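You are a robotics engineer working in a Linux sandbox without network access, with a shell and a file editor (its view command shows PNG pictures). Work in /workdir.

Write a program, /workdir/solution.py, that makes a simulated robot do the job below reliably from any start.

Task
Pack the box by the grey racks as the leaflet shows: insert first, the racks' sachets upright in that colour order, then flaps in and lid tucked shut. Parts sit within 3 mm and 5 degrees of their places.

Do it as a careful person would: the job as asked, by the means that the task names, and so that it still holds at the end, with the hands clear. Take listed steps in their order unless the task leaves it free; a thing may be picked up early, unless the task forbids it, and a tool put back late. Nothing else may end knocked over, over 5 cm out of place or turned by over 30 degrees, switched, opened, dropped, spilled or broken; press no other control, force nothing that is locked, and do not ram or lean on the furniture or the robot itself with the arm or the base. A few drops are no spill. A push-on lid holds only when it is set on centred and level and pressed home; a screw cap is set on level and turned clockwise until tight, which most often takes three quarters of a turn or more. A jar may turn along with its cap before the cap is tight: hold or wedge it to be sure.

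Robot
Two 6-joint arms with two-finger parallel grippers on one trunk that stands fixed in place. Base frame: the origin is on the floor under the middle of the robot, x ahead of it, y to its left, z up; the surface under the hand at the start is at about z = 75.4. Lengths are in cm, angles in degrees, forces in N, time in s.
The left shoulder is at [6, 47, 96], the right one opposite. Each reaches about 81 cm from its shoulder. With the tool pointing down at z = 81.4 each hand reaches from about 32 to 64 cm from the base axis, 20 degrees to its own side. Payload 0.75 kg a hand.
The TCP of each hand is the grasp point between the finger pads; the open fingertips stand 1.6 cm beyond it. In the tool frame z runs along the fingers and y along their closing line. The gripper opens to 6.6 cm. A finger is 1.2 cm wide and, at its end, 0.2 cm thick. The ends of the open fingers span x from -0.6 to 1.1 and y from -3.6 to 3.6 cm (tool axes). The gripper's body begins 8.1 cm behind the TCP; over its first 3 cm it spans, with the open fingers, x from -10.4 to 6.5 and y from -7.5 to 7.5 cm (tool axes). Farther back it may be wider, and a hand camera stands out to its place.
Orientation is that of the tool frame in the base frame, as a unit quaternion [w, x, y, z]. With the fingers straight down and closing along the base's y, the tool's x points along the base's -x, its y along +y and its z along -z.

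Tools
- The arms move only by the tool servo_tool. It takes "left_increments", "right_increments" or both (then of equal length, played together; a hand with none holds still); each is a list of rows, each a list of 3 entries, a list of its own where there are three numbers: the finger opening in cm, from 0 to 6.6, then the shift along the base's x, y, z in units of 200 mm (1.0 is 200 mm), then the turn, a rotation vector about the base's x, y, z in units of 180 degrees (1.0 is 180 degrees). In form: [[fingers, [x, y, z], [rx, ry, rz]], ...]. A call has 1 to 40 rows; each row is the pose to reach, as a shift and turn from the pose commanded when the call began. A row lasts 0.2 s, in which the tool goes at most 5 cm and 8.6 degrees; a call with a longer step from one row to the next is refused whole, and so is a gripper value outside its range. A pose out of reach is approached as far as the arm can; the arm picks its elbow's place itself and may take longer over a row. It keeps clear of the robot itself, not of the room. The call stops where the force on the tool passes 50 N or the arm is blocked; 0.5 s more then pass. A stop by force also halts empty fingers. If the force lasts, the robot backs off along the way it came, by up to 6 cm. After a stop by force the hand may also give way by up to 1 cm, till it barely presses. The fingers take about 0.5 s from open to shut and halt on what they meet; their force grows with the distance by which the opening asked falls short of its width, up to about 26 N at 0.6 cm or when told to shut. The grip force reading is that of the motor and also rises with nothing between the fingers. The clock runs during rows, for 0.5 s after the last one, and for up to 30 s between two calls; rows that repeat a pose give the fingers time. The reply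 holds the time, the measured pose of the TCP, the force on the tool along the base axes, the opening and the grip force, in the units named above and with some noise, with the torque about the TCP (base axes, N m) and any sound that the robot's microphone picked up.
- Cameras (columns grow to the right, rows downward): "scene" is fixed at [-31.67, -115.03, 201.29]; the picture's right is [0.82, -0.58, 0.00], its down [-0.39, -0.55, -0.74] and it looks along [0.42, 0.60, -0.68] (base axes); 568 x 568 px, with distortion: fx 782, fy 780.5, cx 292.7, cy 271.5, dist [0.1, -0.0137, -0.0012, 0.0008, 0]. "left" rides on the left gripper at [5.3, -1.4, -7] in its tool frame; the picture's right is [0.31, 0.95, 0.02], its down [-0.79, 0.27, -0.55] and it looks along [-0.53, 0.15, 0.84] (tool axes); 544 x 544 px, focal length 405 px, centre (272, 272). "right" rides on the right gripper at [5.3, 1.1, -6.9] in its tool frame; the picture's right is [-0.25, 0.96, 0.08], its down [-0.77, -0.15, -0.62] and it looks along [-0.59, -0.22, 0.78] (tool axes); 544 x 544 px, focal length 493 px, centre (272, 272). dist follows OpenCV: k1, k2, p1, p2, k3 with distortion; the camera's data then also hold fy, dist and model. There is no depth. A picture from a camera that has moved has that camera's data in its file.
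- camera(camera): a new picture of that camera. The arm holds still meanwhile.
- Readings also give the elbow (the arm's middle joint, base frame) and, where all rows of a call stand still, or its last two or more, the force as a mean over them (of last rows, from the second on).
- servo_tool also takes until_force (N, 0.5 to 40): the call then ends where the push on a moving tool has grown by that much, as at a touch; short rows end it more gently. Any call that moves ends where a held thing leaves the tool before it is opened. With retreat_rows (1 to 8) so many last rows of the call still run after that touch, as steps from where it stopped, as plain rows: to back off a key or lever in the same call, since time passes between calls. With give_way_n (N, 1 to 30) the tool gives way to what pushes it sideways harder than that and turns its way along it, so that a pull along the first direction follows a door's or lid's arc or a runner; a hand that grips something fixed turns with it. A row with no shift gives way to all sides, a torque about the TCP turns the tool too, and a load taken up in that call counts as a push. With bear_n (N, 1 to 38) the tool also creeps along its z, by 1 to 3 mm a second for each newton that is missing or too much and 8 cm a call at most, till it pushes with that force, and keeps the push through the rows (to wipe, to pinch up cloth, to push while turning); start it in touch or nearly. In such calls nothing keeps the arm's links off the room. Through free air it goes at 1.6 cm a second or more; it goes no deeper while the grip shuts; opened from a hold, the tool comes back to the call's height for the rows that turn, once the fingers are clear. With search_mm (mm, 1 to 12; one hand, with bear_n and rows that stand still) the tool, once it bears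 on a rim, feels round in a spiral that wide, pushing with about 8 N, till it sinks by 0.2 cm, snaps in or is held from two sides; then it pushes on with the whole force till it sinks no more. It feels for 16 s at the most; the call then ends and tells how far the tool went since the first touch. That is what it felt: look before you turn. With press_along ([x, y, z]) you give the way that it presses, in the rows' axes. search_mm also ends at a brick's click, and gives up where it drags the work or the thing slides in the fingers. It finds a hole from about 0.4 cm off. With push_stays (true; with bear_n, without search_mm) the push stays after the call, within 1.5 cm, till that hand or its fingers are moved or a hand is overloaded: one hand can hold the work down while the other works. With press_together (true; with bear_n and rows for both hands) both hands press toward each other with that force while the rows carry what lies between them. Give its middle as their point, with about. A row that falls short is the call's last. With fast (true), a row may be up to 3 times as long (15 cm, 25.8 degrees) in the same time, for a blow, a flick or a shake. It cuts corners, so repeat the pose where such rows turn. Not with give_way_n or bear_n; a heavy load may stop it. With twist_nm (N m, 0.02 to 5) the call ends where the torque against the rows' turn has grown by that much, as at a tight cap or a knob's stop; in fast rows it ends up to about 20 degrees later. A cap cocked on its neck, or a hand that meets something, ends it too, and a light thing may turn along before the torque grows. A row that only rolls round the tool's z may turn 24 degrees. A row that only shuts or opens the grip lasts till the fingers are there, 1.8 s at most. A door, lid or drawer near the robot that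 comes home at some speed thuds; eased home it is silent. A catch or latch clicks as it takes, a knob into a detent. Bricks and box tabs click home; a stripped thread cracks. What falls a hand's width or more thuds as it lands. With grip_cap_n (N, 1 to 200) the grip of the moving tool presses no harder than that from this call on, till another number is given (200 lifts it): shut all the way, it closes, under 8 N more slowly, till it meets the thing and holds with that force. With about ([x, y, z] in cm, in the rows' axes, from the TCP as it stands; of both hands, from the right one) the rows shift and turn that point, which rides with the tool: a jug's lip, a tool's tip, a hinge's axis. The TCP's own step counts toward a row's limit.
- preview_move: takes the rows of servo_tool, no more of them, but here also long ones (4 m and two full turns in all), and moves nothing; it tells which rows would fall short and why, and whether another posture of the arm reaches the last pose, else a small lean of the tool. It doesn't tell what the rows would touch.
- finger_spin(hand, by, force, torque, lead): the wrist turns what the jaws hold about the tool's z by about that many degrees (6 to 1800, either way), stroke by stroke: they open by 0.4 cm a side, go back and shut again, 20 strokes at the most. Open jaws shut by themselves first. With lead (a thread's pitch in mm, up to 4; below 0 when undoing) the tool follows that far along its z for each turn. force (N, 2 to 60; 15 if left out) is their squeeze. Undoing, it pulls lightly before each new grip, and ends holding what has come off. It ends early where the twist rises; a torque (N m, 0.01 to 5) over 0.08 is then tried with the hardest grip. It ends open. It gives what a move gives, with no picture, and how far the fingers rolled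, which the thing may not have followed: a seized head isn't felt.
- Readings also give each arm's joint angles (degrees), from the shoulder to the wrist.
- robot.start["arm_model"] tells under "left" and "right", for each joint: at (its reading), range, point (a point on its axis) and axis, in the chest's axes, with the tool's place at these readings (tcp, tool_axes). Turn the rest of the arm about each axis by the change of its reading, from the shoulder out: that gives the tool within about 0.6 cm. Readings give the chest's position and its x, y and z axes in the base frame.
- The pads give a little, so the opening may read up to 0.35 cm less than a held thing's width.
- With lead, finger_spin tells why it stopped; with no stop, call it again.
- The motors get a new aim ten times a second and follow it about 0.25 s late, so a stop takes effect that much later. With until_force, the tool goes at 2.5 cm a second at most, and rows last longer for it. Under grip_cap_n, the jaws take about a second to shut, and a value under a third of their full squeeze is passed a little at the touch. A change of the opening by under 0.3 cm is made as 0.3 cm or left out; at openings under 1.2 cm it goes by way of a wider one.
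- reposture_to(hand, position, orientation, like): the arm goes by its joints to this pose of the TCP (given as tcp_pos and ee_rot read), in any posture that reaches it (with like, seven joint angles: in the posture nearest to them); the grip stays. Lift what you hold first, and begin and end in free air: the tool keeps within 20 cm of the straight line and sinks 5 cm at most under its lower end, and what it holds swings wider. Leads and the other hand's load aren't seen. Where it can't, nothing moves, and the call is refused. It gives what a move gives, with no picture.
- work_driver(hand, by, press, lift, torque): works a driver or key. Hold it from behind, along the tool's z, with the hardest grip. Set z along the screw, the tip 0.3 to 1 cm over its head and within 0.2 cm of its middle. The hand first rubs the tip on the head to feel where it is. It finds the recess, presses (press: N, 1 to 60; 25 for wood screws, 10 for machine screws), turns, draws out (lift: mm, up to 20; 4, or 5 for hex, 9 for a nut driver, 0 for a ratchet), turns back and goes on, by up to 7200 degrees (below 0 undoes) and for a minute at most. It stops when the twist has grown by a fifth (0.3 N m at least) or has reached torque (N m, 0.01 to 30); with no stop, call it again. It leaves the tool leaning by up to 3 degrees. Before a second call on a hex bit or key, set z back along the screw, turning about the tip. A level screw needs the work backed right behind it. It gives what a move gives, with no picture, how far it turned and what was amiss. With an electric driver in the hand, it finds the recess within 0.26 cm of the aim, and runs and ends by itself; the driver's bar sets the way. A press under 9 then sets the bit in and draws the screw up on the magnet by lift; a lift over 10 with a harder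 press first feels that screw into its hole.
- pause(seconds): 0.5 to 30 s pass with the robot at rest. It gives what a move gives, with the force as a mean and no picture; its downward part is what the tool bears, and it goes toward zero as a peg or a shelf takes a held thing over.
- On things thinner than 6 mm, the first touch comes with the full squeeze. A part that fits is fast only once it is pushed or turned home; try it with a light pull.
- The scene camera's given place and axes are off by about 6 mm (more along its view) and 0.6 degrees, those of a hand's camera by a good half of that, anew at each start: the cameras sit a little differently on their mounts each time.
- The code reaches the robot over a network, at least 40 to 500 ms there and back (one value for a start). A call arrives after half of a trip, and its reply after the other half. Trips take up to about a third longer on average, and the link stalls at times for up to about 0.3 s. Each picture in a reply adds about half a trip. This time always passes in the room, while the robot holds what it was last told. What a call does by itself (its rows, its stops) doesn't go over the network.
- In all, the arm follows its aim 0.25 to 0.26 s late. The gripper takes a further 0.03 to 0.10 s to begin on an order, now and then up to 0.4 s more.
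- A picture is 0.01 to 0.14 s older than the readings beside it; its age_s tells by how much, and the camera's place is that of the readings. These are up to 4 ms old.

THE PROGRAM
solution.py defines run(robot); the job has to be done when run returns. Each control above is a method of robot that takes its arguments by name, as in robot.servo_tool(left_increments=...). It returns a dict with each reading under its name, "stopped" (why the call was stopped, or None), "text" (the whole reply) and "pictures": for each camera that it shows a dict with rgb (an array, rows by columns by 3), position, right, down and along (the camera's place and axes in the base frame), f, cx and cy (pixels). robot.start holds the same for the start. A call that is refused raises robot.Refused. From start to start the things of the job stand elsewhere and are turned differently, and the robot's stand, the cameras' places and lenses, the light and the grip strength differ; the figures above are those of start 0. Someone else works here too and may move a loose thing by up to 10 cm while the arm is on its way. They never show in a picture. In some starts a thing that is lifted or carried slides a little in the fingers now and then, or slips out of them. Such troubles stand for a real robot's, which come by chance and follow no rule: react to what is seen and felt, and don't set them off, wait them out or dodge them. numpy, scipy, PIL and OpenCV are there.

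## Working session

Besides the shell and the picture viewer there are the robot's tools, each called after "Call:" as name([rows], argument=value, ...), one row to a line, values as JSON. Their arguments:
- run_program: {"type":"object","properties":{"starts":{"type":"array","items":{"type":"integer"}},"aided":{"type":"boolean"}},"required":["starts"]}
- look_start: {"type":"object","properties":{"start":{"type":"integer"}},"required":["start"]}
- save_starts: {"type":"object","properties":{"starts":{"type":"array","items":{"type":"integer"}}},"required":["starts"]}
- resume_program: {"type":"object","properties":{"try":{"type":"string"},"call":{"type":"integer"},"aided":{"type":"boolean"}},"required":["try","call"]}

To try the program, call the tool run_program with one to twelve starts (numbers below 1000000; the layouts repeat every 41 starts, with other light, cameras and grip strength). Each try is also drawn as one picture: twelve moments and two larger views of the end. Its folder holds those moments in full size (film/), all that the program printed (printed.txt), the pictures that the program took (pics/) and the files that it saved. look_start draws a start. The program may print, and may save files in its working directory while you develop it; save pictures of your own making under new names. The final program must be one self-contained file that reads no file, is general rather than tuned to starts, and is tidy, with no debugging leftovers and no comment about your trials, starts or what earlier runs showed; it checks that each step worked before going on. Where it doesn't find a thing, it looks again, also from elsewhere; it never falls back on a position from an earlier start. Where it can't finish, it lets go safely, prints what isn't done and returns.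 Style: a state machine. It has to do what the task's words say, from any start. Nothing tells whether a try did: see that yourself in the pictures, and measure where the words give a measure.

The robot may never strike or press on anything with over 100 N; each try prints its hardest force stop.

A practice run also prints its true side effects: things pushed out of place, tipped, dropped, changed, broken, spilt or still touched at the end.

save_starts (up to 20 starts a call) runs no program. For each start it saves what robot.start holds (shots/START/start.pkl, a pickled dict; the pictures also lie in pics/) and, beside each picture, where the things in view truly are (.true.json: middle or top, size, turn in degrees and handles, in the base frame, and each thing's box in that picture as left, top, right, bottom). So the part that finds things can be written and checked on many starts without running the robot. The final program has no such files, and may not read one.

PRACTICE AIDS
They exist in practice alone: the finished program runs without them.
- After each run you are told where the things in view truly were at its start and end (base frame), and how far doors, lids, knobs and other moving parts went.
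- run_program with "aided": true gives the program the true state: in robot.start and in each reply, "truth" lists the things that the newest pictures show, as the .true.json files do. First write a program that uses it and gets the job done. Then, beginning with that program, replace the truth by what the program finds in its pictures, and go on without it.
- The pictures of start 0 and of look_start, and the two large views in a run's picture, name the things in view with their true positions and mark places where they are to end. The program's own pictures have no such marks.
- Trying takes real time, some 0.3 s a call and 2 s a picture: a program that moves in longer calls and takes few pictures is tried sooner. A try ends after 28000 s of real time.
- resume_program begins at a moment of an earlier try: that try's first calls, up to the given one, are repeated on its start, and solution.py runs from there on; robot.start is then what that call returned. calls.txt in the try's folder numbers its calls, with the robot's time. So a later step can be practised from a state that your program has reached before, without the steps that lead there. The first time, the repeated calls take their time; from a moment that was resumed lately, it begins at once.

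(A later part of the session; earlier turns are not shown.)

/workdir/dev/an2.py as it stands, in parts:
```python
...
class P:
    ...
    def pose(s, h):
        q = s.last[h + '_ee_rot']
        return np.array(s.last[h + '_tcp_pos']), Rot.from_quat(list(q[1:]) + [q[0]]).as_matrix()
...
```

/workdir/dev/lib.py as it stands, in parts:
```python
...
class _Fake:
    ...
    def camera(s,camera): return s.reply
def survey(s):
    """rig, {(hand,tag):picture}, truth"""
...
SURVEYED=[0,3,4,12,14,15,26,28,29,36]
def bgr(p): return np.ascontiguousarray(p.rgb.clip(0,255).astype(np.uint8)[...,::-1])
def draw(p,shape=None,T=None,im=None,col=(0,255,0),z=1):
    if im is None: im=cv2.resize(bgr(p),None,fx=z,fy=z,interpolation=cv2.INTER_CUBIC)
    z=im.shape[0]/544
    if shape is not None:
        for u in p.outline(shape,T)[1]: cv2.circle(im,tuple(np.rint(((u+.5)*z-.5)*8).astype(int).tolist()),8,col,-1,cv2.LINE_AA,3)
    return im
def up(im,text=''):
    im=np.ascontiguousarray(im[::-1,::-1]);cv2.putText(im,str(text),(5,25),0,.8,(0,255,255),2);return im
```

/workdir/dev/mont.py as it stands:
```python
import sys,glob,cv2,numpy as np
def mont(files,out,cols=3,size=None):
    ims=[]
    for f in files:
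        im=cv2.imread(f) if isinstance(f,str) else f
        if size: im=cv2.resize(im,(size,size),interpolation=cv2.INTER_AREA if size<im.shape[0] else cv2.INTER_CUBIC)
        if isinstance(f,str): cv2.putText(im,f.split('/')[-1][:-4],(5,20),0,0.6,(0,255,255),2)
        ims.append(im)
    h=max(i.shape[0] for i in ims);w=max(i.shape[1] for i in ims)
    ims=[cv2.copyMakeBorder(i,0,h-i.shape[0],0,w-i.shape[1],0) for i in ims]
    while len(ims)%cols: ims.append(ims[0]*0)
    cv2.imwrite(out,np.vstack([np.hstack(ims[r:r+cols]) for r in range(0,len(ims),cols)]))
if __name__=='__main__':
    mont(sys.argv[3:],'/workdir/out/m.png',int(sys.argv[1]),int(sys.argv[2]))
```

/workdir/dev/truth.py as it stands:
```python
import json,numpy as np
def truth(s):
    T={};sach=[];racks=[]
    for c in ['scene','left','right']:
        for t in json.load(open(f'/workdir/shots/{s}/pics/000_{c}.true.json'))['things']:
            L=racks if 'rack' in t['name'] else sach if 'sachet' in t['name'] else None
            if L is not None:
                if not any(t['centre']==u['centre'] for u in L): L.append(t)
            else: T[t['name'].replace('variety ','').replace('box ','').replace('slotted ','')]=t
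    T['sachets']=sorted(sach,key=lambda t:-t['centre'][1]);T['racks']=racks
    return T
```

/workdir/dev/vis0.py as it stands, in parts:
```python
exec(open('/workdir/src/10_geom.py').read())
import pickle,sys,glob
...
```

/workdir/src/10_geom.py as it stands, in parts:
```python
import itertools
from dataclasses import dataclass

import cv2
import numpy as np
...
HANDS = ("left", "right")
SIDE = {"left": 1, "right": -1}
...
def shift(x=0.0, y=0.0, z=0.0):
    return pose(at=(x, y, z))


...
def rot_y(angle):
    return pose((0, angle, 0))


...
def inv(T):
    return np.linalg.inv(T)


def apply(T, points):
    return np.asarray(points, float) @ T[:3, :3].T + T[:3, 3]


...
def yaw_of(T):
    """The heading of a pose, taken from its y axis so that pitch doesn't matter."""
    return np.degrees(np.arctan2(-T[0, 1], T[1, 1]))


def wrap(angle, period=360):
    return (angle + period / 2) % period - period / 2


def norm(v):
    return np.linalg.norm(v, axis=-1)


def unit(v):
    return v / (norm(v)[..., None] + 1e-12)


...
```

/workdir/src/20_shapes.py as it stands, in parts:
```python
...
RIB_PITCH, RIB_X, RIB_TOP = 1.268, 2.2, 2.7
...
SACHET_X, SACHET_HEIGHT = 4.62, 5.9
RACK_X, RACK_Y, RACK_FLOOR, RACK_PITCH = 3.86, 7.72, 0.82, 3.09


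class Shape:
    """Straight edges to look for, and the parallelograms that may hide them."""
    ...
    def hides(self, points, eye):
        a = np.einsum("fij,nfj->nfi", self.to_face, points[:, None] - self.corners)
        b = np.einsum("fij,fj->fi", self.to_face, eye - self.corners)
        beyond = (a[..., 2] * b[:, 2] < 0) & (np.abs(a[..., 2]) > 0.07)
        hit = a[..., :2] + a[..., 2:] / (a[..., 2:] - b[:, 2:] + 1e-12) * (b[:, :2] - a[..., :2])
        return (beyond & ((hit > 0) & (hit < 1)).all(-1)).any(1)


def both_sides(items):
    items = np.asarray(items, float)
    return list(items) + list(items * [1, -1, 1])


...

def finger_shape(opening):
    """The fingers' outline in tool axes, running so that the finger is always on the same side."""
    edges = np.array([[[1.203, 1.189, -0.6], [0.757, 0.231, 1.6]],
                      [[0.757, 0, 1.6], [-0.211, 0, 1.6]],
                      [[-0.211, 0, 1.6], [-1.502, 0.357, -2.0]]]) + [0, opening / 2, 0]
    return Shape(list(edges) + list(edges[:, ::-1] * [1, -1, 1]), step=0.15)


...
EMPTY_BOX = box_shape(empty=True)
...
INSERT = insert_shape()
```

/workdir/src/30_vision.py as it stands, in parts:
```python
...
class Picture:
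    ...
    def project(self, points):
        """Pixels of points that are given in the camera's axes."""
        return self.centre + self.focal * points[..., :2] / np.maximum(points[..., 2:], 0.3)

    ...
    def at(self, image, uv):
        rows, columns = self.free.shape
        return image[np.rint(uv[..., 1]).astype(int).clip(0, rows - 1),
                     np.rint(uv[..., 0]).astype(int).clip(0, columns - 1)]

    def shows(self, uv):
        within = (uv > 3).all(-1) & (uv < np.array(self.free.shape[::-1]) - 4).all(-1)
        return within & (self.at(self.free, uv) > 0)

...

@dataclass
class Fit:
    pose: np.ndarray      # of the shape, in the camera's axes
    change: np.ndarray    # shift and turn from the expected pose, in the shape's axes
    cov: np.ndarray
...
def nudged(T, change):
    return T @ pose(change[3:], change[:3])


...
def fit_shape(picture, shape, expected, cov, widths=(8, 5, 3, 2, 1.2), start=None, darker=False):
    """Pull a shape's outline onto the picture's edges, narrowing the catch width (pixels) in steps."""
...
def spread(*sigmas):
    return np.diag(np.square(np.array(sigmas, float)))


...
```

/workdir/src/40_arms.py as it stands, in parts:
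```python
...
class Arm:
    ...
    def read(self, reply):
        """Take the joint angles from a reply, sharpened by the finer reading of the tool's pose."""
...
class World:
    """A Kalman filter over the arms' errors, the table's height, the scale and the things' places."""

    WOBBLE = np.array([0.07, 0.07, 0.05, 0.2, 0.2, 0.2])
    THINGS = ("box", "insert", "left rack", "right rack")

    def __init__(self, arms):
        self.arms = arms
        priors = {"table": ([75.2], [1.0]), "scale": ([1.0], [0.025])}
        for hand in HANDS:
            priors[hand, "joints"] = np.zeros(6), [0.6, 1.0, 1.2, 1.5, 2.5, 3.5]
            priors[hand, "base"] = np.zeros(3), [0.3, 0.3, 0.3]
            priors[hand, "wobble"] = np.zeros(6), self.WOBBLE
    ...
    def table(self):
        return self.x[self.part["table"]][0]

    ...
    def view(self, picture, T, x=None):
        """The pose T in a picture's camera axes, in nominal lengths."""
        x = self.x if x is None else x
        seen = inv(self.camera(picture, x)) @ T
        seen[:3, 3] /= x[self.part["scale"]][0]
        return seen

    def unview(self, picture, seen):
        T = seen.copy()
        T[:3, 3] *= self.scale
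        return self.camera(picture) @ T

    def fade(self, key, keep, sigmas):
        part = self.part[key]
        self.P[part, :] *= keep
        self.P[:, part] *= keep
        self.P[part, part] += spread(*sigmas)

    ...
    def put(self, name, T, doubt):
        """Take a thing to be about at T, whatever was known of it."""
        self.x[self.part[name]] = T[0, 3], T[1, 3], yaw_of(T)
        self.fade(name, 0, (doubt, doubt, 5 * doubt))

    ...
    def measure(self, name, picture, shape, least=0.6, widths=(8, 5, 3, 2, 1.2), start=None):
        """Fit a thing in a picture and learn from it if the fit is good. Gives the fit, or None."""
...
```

View /workdir/out/m.png

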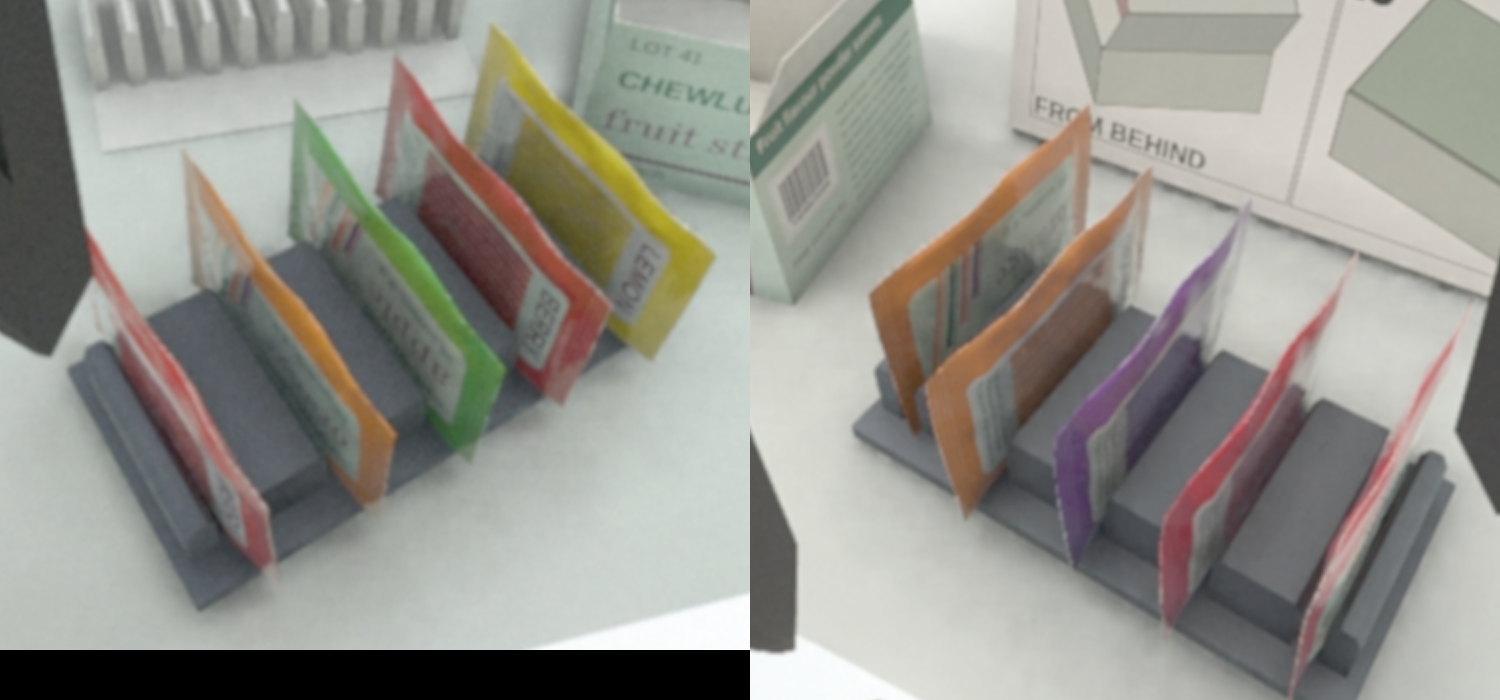

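```bash
cd /workdir && python3 - <<'EOF'
s=open('src/20_shapes.py').read()
s=s.replace('''def finger_shape(opening):''','''def sachet_corners(T):
    """The corners of a sachet whose pose T lies in the middle of its top edge: top ones first."""
    return apply(T, [[x, 0, z] for z in (0, -SACHET_HEIGHT) for x in (-SACHET_X, SACHET_X)])


def rack_seat(slot):
    return shift(0, (2 - slot) * RACK_PITCH, RACK_FLOOR + SACHET_HEIGHT)


def rack_shape(seats=(), g=(RACK_X, RACK_Y, 0.0, 0.82, 2.8, 2.9, 1.1)):
    """A rack, with sachets at these poses hiding parts of it."""
    x, y, foot, plate, block, top, half = g
    edges = [[[-x, -y, foot], [-x, y, foot]], [[x, -y, plate], [x, y, plate]]]
    edges += both_sides([[[-x, y, plate], [x, y, plate]]])
    faces = [sachet_corners(T)[:3] for T in seats]
    for middle, end in itertools.product(RACK_PITCH * np.arange(-1.5, 2), (-block, block)):
        edges.append([[end, middle - half, top], [end, middle + half, top]])
        faces.append([[end, middle - 1.5, top], [end, middle + 1.5, top], [end, middle - 1.5, 0]])
    return Shape(edges, faces, 0.3)


def finger_shape(opening):''')
open('src/20_shapes.py','w').write(s)
EOF
cat > /tmp/a.py <<'EOF'
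exec(open('/workdir/dev/lib.py').read())
D=[];seats=[rack_seat(i) for i in range(5)];cov=spread(1.5,1.5,1,3,3,4);rng=np.random.default_rng(0)
g=np.array([RACK_X, RACK_Y, 0.0, 0.82, 2.8, 2.9, 1.0])
for s in SURVEYED[:6]:
    rig,P,T=survey(s);W=rig.world;W.x[W.part['scale']]=T['k']
    for h in HANDS:
        for t in('rack','slant'):
            p=P[h,t];E=W.view(p,T[h+' rack']);sh=rack_shape(seats,g)
            f=max([fit_shape(p,sh,E,cov,(14,8,5,3,2),nudged(E,rng.normal(size=6)*[1,1,0,0,0,3])) for _ in range(6)],key=lambda f:f.support)
            D.append([p,E,f.pose])
def sc(g,keep=False):
    sh=rack_shape(seats,g);t=[]
    for d in D:
        f=fit_shape(d[0],sh,d[1],cov,(3,2,1.2),d[2]);t.append(f.support)
        if keep:d[2]=f.pose
    return np.mean(t)
for st in (.3,.15,.08):
    for i in (4,5,3,0,1):
        c=[g+np.eye(7)[i]*d*st for d in(-1,0,1)];g=max(c,key=sc)
    print(g,sc(g,True))
mont([up(draw(d[0],rack_shape(seats,g),d[2]))[100:480,80:460] for d in D[::3]],'out/m.png',4)
EOF
time python3 /tmp/a.py
```

```text
[3.86 7.72 0.   0.52 2.8  3.2  1.  ] 0.8721721373944803
[3.86 7.72 0.   0.37 2.8  3.05 1.  ] 0.8728638560532166
[3.94 7.72 0.   0.45 2.88 2.97 1.  ] 0.8771971179240566
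real	0m6.647s
user	0m6.621s
sys	0m0.184s
```

View /workdir/out/m.png

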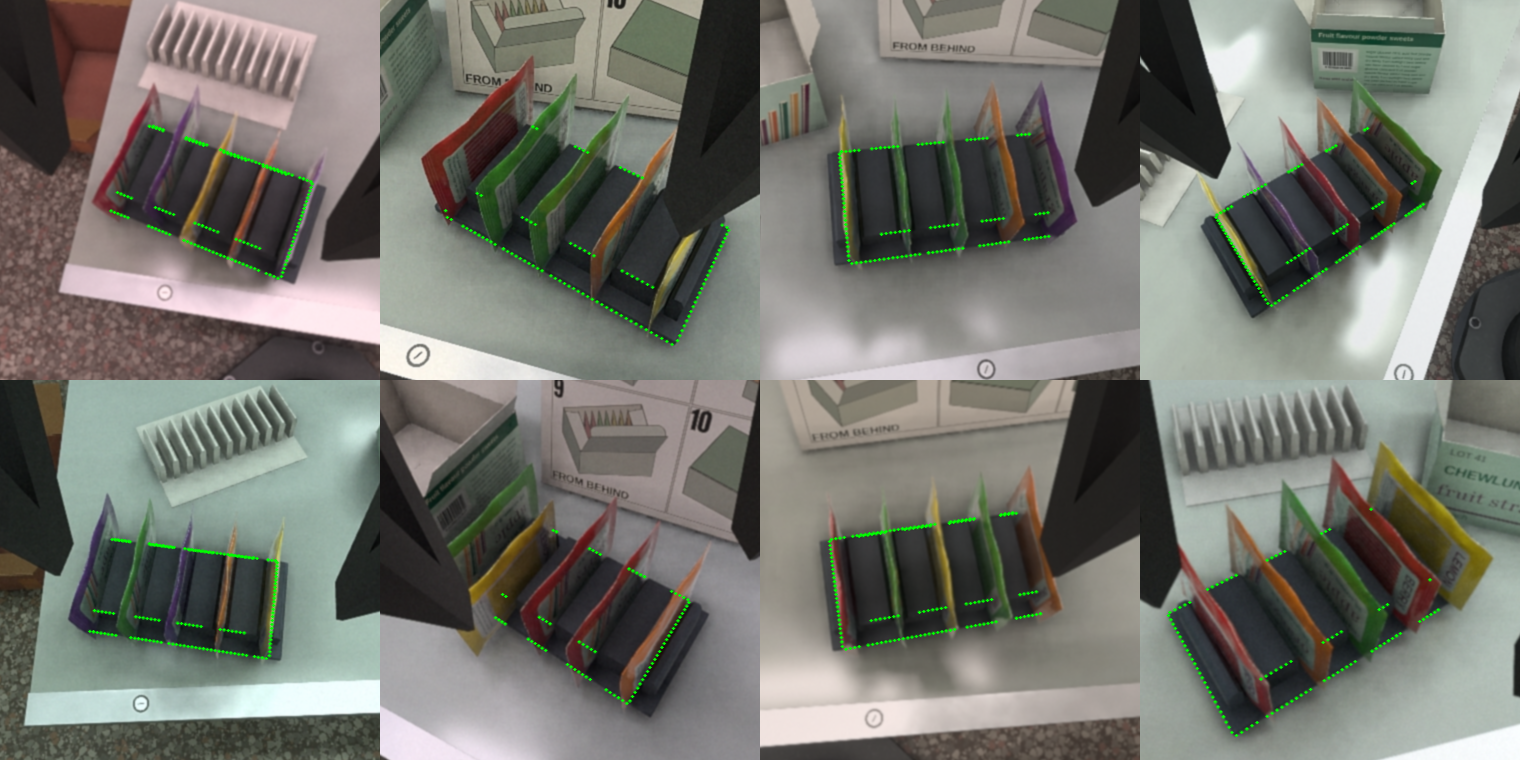

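```bash
cd /workdir && cat > /tmp/a.py <<'EOF'
exec(open('/workdir/dev/lib.py').read())
ims=[]
for s,t in ((0,'leaflet'),(3,'leaflet'),(3,'home'),(12,'mid')):
    rig,P,T=survey(s);W=rig.world;p=P['right',t];l=T['leaflet'];k=l['size'][0]/42.4;print(l)
    W.put('box',T['box'],.05);W.x[:2]=T['z'],T['k'];W.fade('table',0,[.05]);W.fade('scale',0,[.003])
    f=W.measure('box',P['right','mid'],EMPTY_BOX,widths=(25,18,12,8,5,3,2));print(f and f.support)
    B=pose((0,0,l['yaw']+90),l['centre'][:2]+[T['z']])@shift(-5.85*k)@rot_y(15)
    u,v=np.meshgrid(np.arange(25,-25,-1/16),np.arange(33,-2,-1/16))
    uv=p.project(apply(inv(W.camera(p))@B,np.stack([0*u,u,v],-1)*k)).astype(np.float32)
    im=cv2.remap(bgr(p),uv,None,cv2.INTER_LINEAR)
    for a in range(-20,21,5):
        for b in range(0,31,5): cv2.circle(im,((25-a)*16,(33-b)*16),2,(0,0,255),-1)
    ims.append(im)
mont(ims,'out/m.png',2)
EOF
time python3 /tmp/a.py
```

```text
{'name': 'leaflet', 'centre': [48.4, -34.2, 89.1], 'size': [39.0, 10.7, 27.5], 'yaw': -90.0, 'tilt': 0, 'foot_top_z': [75.3, 102.8]}
0.892609128282337
{'name': 'leaflet', 'centre': [53.1, -25.1, 88.8], 'size': [39.7, 10.9, 28.0], 'yaw': -95.0, 'tilt': 0, 'foot_top_z': [74.8, 102.8]}
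0.8770391940416353
{'name': 'leaflet', 'centre': [53.1, -25.1, 88.8], 'size': [39.7, 10.9, 28.0], 'yaw': -95.0, 'tilt': 0, 'foot_top_z': [74.8, 102.8]}
0.8770391940416353
{'name': 'leaflet', 'centre': [59.5, -18.7, 89.0], 'size': [39.0, 10.7, 27.5], 'yaw': -89.0, 'tilt': 0, 'foot_top_z': [75.3, 102.7]}
0.8078443882012314
real	0m1.243s
user	0m1.281s
sys	0m0.132s
```

View /workdir/out/m.png

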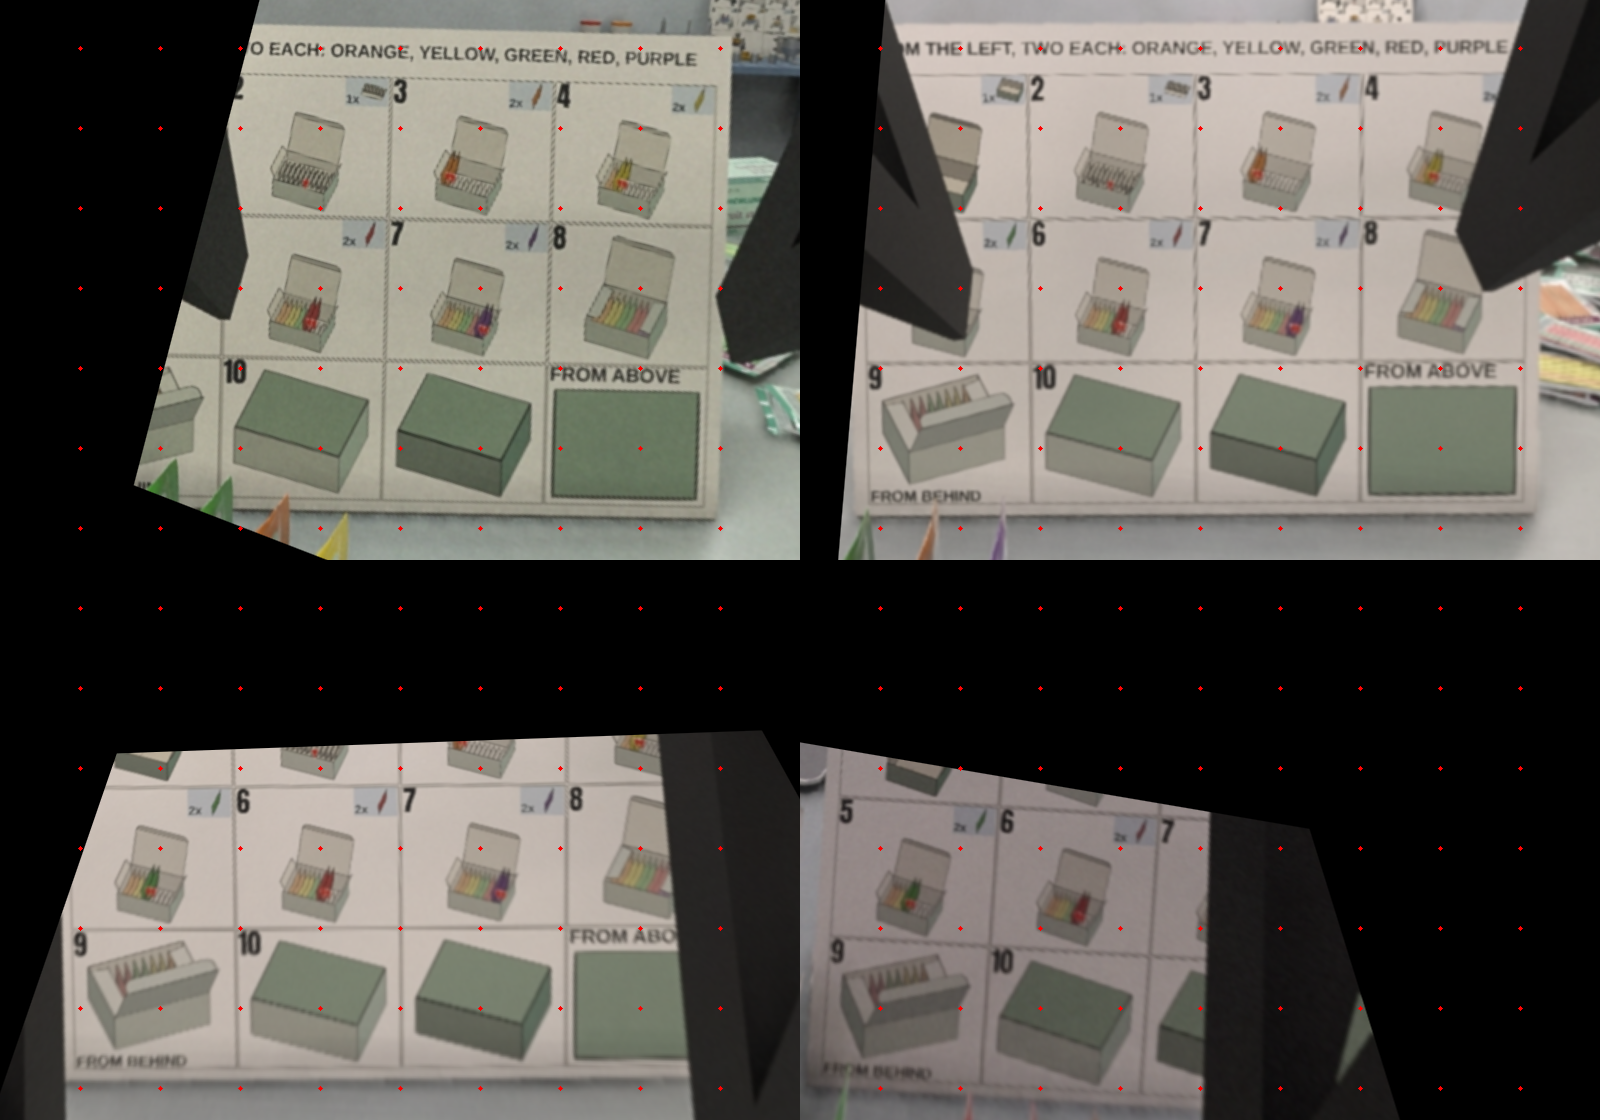

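```bash
cd /workdir && python3 - <<'EOF'
import re
s=open('src/20_shapes.py').read()
a=s.index('def sachet_corners(T):');b=s.index('def finger_shape(opening):')
s=s[:a]+'''def on_leaflet(points):
    """Points on the leaflet's face, given as (to the left, up), in the axes of its foot."""
    return apply(rot_y(LEAFLET_LEAN), np.insert(np.asarray(points, float), 0, 0, axis=-1))


def leaflet_shape():
    edges = [[[left, 0.8], [left, LEAFLET_ROWS[0]]] for left in LEAFLET_CELL * np.arange(-1, 2)]
    edges += [[[left, 0], [left, LEAFLET_TOP]] for left in (LEAFLET_Y, -LEAFLET_Y)]
    edges += [[[20.5, up], [-20.5, up]] for up in (0, LEAFLET_TOP) + LEAFLET_ROWS]
    return Shape(on_leaflet(edges), step=0.8)


def rack_seat(slot):
    """A sachet's pose in its rack. A sachet's origin is the middle of its top edge."""
    return shift(0, (2 - slot) * RACK_PITCH, RACK_FLOOR + SACHET_HEIGHT)


def box_seat(slot):
    return shift(0, (4.5 - slot) * RIB_PITCH, SEAT_FLOOR + SACHET_HEIGHT)


'''+s[b:]
s=s.replace('''RACK_X, RACK_Y, RACK_FLOOR, RACK_PITCH = 3.86, 7.72, 0.82, 3.09
''','''RACK_FLOOR, RACK_PITCH, SEAT_FLOOR = 0.82, 3.09, 0.2
LEAFLET_Y, LEAFLET_TOP, LEAFLET_LEAN = 21.2, 30.6, 15.0
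LEAFLET_CELL, LEAFLET_ROWS = 10.3, (27.5, 18.5, 9.55)
''')
s+='''LEAFLET = leaflet_shape()

# Where the repeating edges of insert and leaflet would go on, had they been counted wrongly.
PAST_INSERT = Shape(both_sides([[[-RIB_X, y, RIB_TOP], [RIB_X, y, RIB_TOP]] for y in 6 * RIB_PITCH + np.array([-0.1, 0.2])]))
PAST_LEAFLET = Shape(both_sides(on_leaflet([[[23, up], [30, up]] for up in (0,) + LEAFLET_ROWS])), step=1.5)
'''
open('src/20_shapes.py','w').write(s)

s=open('src/10_geom.py').read()
s=s.replace("from dataclasses import dataclass\n","from dataclasses import dataclass\nfrom functools import cached_property\n")
open('src/10_geom.py','w').write(s)

s=open('src/30_vision.py').read()
s=s.replace('''

@dataclass
class Fit:''','''
    @cached_property
    def lines(self):
        """For each of eight directions, how clearly an edge that runs that way passes near each pixel."""
        dx, dy = (cv2.Sobel(self.log, -1, *order, scale=0.25) for order in ((1, 0), (0, 1)))
        maps = []
        for angle in np.arange(8) * np.pi / 8:
            c, s = float(np.cos(angle)), float(np.sin(angle))
            end = np.rint([5 * c, 5 * s]).astype(int)
            kernel = cv2.line(np.zeros((11, 11), np.float32), (5 - end).tolist(), (5 + end).tolist(), 1)
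            across = norm(cv2.filter2D(c * dy - s * dx, -1, kernel / kernel.sum()))
            along = cv2.filter2D(norm(c * dx + s * dy), -1, kernel / kernel.sum())
            clear = np.maximum(across - 1.5 * along, 0) * self.free
            near = cv2.dilate(clear / (clear + 0.03), cv2.getStructuringElement(cv2.MORPH_ELLIPSE, (9, 9)))
            maps.append(cv2.GaussianBlur(near, (0, 0), 3))
        return np.stack(maps, -1)

    @cached_property
    def hsv(self):
        """Hue, saturation and brightness, with the picture's lighter half taken as white."""
        pixels = self.rgb[self.free > 0][::7]
        white = np.median(pixels[pixels.sum(1) >= np.median(pixels.sum(1))], axis=0)
        return cv2.cvtColor(self.rgb / white, cv2.COLOR_RGB2HSV)

    @cached_property
    def vivid(self):
        _, saturation, value = cv2.split(self.hsv)
        return ramp(saturation, 0.15, 0.45) * ramp(saturation * value, 0.05, 0.15) * self.free

    @cached_property
    def dark(self):
        return ramp(self.hsv[..., 2], 0.6, 0.4) * (1 - self.vivid) * self.free

    def tint(self, hue):
        return self.vivid * ramp(np.abs(wrap(self.hsv[..., 0] - hue)), *hue_tolerance(hue))


def ramp(x, zero, one):
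    return np.clip((x - zero) / (one - zero), 0, 1)


def hue_tolerance(hue):
    """Red, orange and yellow lie close together; green and purple have room."""
    return (22, 9) if abs(wrap(hue - 25)) < 50 else (45, 22)


@dataclass
class Fit:''')
s+='''

def scan(score, T, spans, step, turn_step):
    """Score all poses on a grid round T. Gives their changes from T and their scores, the best first."""
    ticks = [np.linspace(-span, span, 2 * int(np.ceil(span / size)) + 1)
             for span, size in zip(spans, [step] * 3 + [turn_step] * 3)]
    shifts, turns = (np.array(list(itertools.product(*part))) for part in (ticks[:3], ticks[3:]))
    offsets = (shifts @ T[:3, :3].T)[:, None]
    scores = np.array([score(T @ pose(turn), offsets) for turn in turns])
    turn, place = np.unravel_index(np.argsort(-scores, axis=None)[:3000], scores.shape)
    return np.hstack([shifts[place], turns[turn]]), scores[turn, place]


def line_score(picture, shape, unseen):
    """A score for scan: how well a shape's edges lie on the picture's lines."""
    def score(T, offsets):
        chosen = np.flatnonzero(~shape.hides(shape.points, inv(T)[:3, 3]))
        chosen = chosen[::1 + len(chosen) // 90]
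        points = apply(T, shape.points[chosen]) + offsets
        uv = picture.project(points)
        run = picture.project(points + 0.1 * shape.along[chosen] @ T[:3, :3].T) - uv
        direction = np.rint(np.arctan2(run[..., 1], run[..., 0]) * 8 / np.pi).astype(int) % 8
        found = np.take_along_axis(picture.at(picture.lines, uv), direction[..., None], -1)[..., 0]
        return np.where(picture.shows(uv), found, unseen).mean(1)
    return score


def search_shape(picture, shape, T, spans, past=None, tries=12):
    """The best fit of a shape anywhere within the spans round T, and how good it is."""
    there = line_score(picture, shape, 0.25)
    beyond = line_score(picture, past, 0.3) if past else lambda T, offsets: np.zeros(len(offsets))
    changes, _ = scan(lambda *where: there(*where) - 0.3 * beyond(*where), T, spans, 0.8, 6)
    found = []
    while len(changes) and len(found) < tries:
        fit = fit_shape(picture, shape, nudged(T, changes[0]), spread(1, 1, 1.2, 3, 3, 4), (6, 4, 3, 2, 1.2))
        in_view = fit.count / np.sum(~shape.hides(shape.points, inv(fit.pose)[:3, 3]))
        found.append((fit.support - 0.25 * (1 - in_view) - 0.15 * beyond(fit.pose, np.zeros((1, 1, 3)))[0], fit))
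        apart = changes - changes[0]
        changes = changes[(norm(apart[:, :3]) > 0.9 + 0.15 * len(found)) | (np.abs(wrap(apart[:, 5])) > 15)]
    quality, fit = max(found, key=lambda item: item[0])
    return fit, quality


def patch_score(picture, probes):
    """A score for scan: the weighted means of images at sets of points."""
    def score(T, offsets):
        total = 0
        for image, points, weight in probes:
            uv = picture.project(apply(T, points) + offsets)
            total = total + weight * (picture.at(image, uv) * picture.shows(uv)).mean(1)
        return total
    return score


def lattice(xs, ys, zs):
    return np.array(list(itertools.product(*map(np.atleast_1d, (xs, ys, zs)))), float)


def search_rack(picture, T, spans):
    """A full rack: five coloured sachets between dark blocks, on a light table."""
    tops = lattice(np.linspace(-3, 3, 4), RACK_PITCH * np.arange(-2, 3), 6.4)
    body = np.vstack([lattice([-2, 0, 2], RACK_PITCH * np.arange(-1.5, 2), 2.9), lattice(-3.3, np.arange(-7, 8, 2), 0.5)])
    around = np.vstack([lattice(-5.2, np.arange(-7, 8, 2), 0), lattice([-3, 0, 3], [-9.3, 9.3], 0),
                        lattice(8, RACK_PITCH * np.arange(-1.5, 2), 0)])
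    score = patch_score(picture, [(cv2.dilate(picture.vivid, np.ones((5, 5))), tops, 0.4), (picture.dark, body, 0.3),
                                  (ramp(picture.hsv[..., 2], 0.4, 0.6) * (1 - picture.vivid), around, 0.3)])
    changes, scores = scan(score, T, spans, 0.6, 5)
    return nudged(T, changes[0]), scores[0]
'''
open('src/30_vision.py','w').write(s)
s=open('src/40_arms.py').read()
s=s.replace('THINGS = ("box", "insert", "left rack", "right rack")','THINGS = ("box", "insert")')
open('src/40_arms.py','w').write(s)
EOF
cat > /tmp/a.py <<'EOF'
exec(open('/workdir/dev/lib.py').read())
import time
from multiprocessing import Pool
cv2.setNumThreads(1)
def one(s):
    rig,P,T=survey(s);W=rig.world;o=f'{s}:';t0=time.time()
    def err(p,V,n,per): U=W.unview(p,V);d=U[:2,3]-T[n][:2,3];return '(%.0f %.0f %.0f°)'%(*d,wrap(yaw_of(U)-yaw_of(T[n]),per))
    for h in HANDS:
        for t in ('home','rack'):
            p=P[h,t];V,q=search_rack(p,W.view(p,shift(39,SIDE[h]*21,W.table)),(15,18,0,0,0,40));o+=f' R{q:.2f}'+err(p,V,h+' rack',180)
    m=(T['left rack'][:3,3]+T['right rack'][:3,3])/2
    for h in HANDS:
        p=P[h,'mid'];f,q=search_shape(p,EMPTY_BOX,W.view(p,shift(m[0]+8,m[1],W.table)),(14,14,0,0,0,180));o+=f' B{q:.2f}'+err(p,f.pose,'box',360)
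    for t in('home','insert'):
        if ('left',t) in P:
            p=P['left',t];f,q=search_shape(p,INSERT,W.view(p,shift(*(T['left rack'][:2,3]+[14,0]),W.table)),(12,14,0,0,0,90),PAST_INSERT);o+=f' I{q:.2f}'+err(p,f.pose,'insert',180)
    l=T['leaflet'];T['l']=pose((0,0,l['yaw']+90),l['centre'])@shift(-l['size'][1]/2)
    for t in('home','leaflet'):
        p=P['right',t];f,q=search_shape(p,LEAFLET,W.view(p,shift(*(T['right rack'][:2,3]+[10,-10]),W.table)),(7,12,3,0,0,12),PAST_LEAFLET);o+=f' L{q:.2f}'+err(p,f.pose,'l',360)
    return o+' %.0fs'%(time.time()-t0)
for o in Pool(2).map(one,SURVEYED):print(o)
EOF
time OMP_NUM_THREADS=1 python3 /tmp/a.py
```

```text
0: R0.84(1 -2 -1°) R0.85(1 -2 -1°) R0.95(1 -1 1°) R0.83(0 -0 1°) B0.74(0 -3 175°) B0.84(0 -2 3°) I0.84(0 -3 -4°) I0.78(0 -1 -5°) L0.71(4 -3 4°) L0.78(5 -1 2°) 7s
3: R0.81(-0 -1 1°) R0.93(-1 -1 1°) R0.58(2 -4 -3°) R0.85(1 -0 -3°) B0.82(-1 -1 -1°) B0.76(2 -1 -4°) I0.80(-1 -1 -0°) I0.75(-0 -1 0°) L0.73(4 -2 -3°) L0.77(4 2 -0°) 7s
4: R0.74(1 -0 -3°) R0.77(1 -0 2°) R0.69(-2 2 -3°) R0.72(-1 1 -3°) B0.86(2 -1 -0°) B0.81(-1 3 2°) I0.86(3 -1 1°) L0.72(1 2 1°) L0.77(2 1 1°) 6s
12: R0.54(-2 -5 -4°) R0.80(-0 -0 1°) R0.53(-17 -22 19°) R0.80(-0 -0 4°) B0.87(0 2 1°) B0.75(-0 1 4°) I0.85(0 2 1°) I0.82(-0 1 2°) L0.71(2 1 4°) L0.78(3 -1 1°) 7s
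14: R0.82(-0 -0 -2°) R0.82(-0 -0 -2°) R0.87(1 0 -2°) R0.78(1 1 -2°) B0.81(-0 0 -3°) B0.79(1 1 -1°) I0.82(-0 -1 -3°) I0.75(0 0 -3°) L0.68(4 -1 0°) L0.78(4 2 1°) 7s
15: R0.57(0 18 5°) R0.96(1 1 -5°) R0.66(-2 -1 -7°) R0.84(-0 -0 -7°) B0.74(1 0 -2°) B0.83(-1 -1 -3°) I0.79(0 -0 -2°) I0.76(1 0 -3°) L0.67(-2 -1 -5°) L0.73(-2 0 -4°) 7s
26: R0.62(-1 11 5°) R0.83(-0 -1 0°) R0.82(1 0 2°) R0.88(0 0 2°) B0.79(-0 -1 -3°) B0.86(1 1 4°) I0.84(-0 -2 -2°) I0.83(-0 -0 -2°) L0.69(4 1 4°) L0.78(4 0 2°) 7s
28: R0.84(0 -0 -7°) R0.83(-0 -0 -7°) R0.81(-0 -0 0°) R0.81(-0 0 5°) B0.89(1 -0 -4°) B0.75(1 0 -2°) I0.86(1 -1 -5°) I0.84(0 -0 -5°) L0.70(1 -0 2°) L0.70(2 1 5°) 7s
29: R0.87(-2 -2 -1°) R0.80(-1 -2 4°) R0.88(1 -1 0°) R0.92(-0 -0 0°) B0.78(-2 -2 -2°) B0.86(1 -0 -1°) I0.84(-2 -2 -2°) I0.81(-1 -1 -1°) L0.71(2 -1 0°) L0.77(1 2 1°) 7s
36: R0.75(-1 1 -6°) R0.78(-1 0 -1°) R0.81(-1 -1 -1°) R0.84(-1 -0 -1°) B0.85(-1 1 -2°) B0.87(-1 -1 1°) I0.81(-1 1 -3°) I0.76(-1 1 -3°) L0.71(-2 -0 -0°) L0.74(-1 -2 0°) 7s
real	0m43.990s
user	1m12.494s
sys	0m0.789s
```

```bash
cd /workdir && cat >> src/30_vision.py <<'EOF'


def search_sachet(picture, hue, T, spans, depth=3.2):
    """A sachet's pose near T and how clear it is, from its coloured border down to this depth."""
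    sides = [(lattice(np.linspace(-4.4, 4.4, 23), 0, 0), (1, 0, 0), (0, 0, 1))]
    sides += [(lattice(end * SACHET_X, 0, -np.arange(0.3, depth, 0.3)), (0, 0, 1), (end, 0, 0)) for end in (1, -1)]
    if depth >= SACHET_HEIGHT:
        sides.append((lattice(np.linspace(-4.4, 4.4, 23), 0, -SACHET_HEIGHT), (1, 0, 0), (0, 0, -1)))
    tint, spans = picture.tint(hue), np.array(spans, float)
    for step, turn_step, margin in ((0.3, 4, 0.3), (0.08, 1, 0.14)):
        inner, outer = [], []
        for points, along, out in sides:
            across = unit(np.cross(along, points - inv(T)[:3, 3]))
            across *= np.sign(across @ out)[:, None]
            inner.append(points - margin * np.array(out))
            outer.append(points + margin * (np.array(out) + across * (1 - across @ out)[:, None]))
        image = cv2.GaussianBlur(tint, (0, 0), 0.3 * margin * picture.focal / norm(T[:3, 3]))
        score = patch_score(picture, [(image, np.vstack(inner), 1), (image, np.vstack(outer), -0.8)])
        changes, scores = scan(score, T, spans, step, turn_step)
        T, spans = nudged(T, changes[0]), np.minimum(spans, [0.32] * 3 + [3] * 3)
    return T, scores[0]


def hue_at(picture, points):
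    """The mean hue of the coloured ones among these points (camera axes), and how coloured they are."""
    uv = picture.project(points)
    hue, saturation, value = picture.at(picture.hsv, uv).T
    mean = np.mean(picture.shows(uv) * saturation ** 3 * np.minimum(value, 0.5) * np.exp(1j * np.radians(hue)))
    return np.degrees(np.angle(mean)), abs(mean)


def name_colours(hues, each):
    """Share the colours out among these hues, so many of each."""
    names = list(HUES) * each
    cost = np.square(wrap(np.array(hues)[:, None] - [HUES[name] for name in names]))
    return [names[i] for i in linear_sum_assignment(cost)[1]]
EOF
sed -i 's/^LEAFLET_Y, LEAFLET_TOP/HUES = {"red": -2, "orange": 26, "yellow": 51, "green": 100, "purple": -82}\n&/' src/20_shapes.py
cat >> dev/lib.py <<'EOF'
NAME={'orange':'orange','lemon':'yellow','apple':'green','berry':'red','grape':'purple'}
_c=[[x,0,z] for x,z in((-SACHET_X,0),(SACHET_X,0),(SACHET_X,-5.9),(-SACHET_X,-5.9))];SACH=Shape([[_c[i],_c[(i+1)%4]] for i in range(4)],step=.3)
EOF
cat > /tmp/a.py <<'EOF'
exec(open('/workdir/dev/lib.py').read())
from multiprocessing import Pool
cv2.setNumThreads(1)
def one(s):
    rig,P,T=survey(s);W=rig.world;W.x[:2]=T['z'],T['k'];o=[];ims=[]
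    for h in HANDS:
        S=sorted(T['sachets'],key=lambda t:norm(np.array(t['centre'][:2])-T[h+' rack'][:2,3]))[:5];S.sort(key=lambda t:-t['centre'][1])
        for t in ('rack','slant'):
            p=P[h,t];V,q=search_rack(p,W.view(p,T[h+' rack']),(3,3,0,0,0,10));E=[];im=None
            for i in range(5):
                c={n:search_sachet(p,hu,V@rack_seat(i)@shift(0,.5*((i==0)-(i==4))),(2.7,1.2+.4*(i in(0,4)),0,0,0,8)) for n,hu in HUES.items()}
                n=max(c,key=lambda n:c[n][1]);U,q=c[n];tn=NAME[S[i]['name'].split()[0]]
                hu=hue_at(p,apply(U,lattice(np.linspace(-4,4,30),0,[-.25,-.45])))[0]
                E.append([*(apply(inv(V),U[:3,3])*T['k']-apply(inv(T[h+' rack']),S[i]['centre']))[:2],q,wrap(hu-HUES[tn]),list(HUES).index(tn),n==tn,sorted(v[1] for v in c.values())[-2],t=='slant'])
                im=draw(p,SACH,U,im)
            E=np.array(E,float);A=np.c_[np.ones(5),np.arange(5)];E[:,:2]-=A@np.linalg.lstsq(A,E[:,:2],rcond=None)[0];o.append(E);ims.append((E[:,2].min(),up(im)[100:480,80:460]))
    return np.vstack(o),ims
R=Pool(2).map(one,SURVEYED);E=np.vstack([r[0] for r in R])
for sl in(0,1):
  for c in range(5):
    e=E[(E[:,4]==c)&(E[:,7]==sl)];print(sl,list(HUES)[c],'ok',e[:,5].mean(),'xy rms',e[:,:2].std(0),'max',abs(e[:,:2]).max(0),'q',np.percentile(e[:,2],[0,50]),'2nd',e[:,6].max().round(2),'hue',np.percentile(e[:,3],[0,50,100]).round())
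mont([i for _,i in sorted([i for r in R for i in r[1]],key=lambda a:a[0])[:8]],'out/m.png',4)
EOF
time OMP_NUM_THREADS=1 python3 /tmp/a.py
```

```text
0 red ok 1.0 xy rms [0.68 0.05] max [2.03 0.12] q [0.37 0.53] 2nd 0.26 hue [-9.  3. 12.]
0 orange ok 1.0 xy rms [0.73 0.06] max [1.81 0.15] q [0.37 0.48] 2nd 0.26 hue [-10.  -4.   2.]
0 yellow ok 1.0 xy rms [1.05 0.06] max [2.74 0.17] q [0.37 0.49] 2nd 0.23 hue [-8. -3.  3.]
0 green ok 1.0 xy rms [1.2  0.05] max [3.07 0.15] q [0.24 0.37] 2nd 0.14 hue [-3.  7. 15.]
0 purple ok 1.0 xy rms [0.9  0.09] max [2.39 0.32] q [0.19 0.38] 2nd 0.23 hue [-10.   2.  13.]
1 red ok 1.0 xy rms [0.23 0.03] max [0.54 0.08] q [0.37 0.56] 2nd 0.43 hue [-6.  4. 13.]
1 orange ok 1.0 xy rms [0.26 0.04] max [0.93 0.08] q [0.39 0.67] 2nd 0.27 hue [-8. -3.  6.]
1 yellow ok 1.0 xy rms [0.58 0.05] max [1.76 0.1 ] q [0.23 0.62] 2nd 0.27 hue [-7. -3.  4.]
1 green ok 1.0 xy rms [0.47 0.05] max [1.32 0.09] q [0.3  0.55] 2nd 0.35 hue [-12.   3.  16.]
1 purple ok 1.0 xy rms [0.55 0.06] max [1.42 0.12] q [0.17 0.44] 2nd 0.42 hue [-10.   6.  20.]
real	0m11.434s
user	0m18.247s
sys	0m0.453s
```

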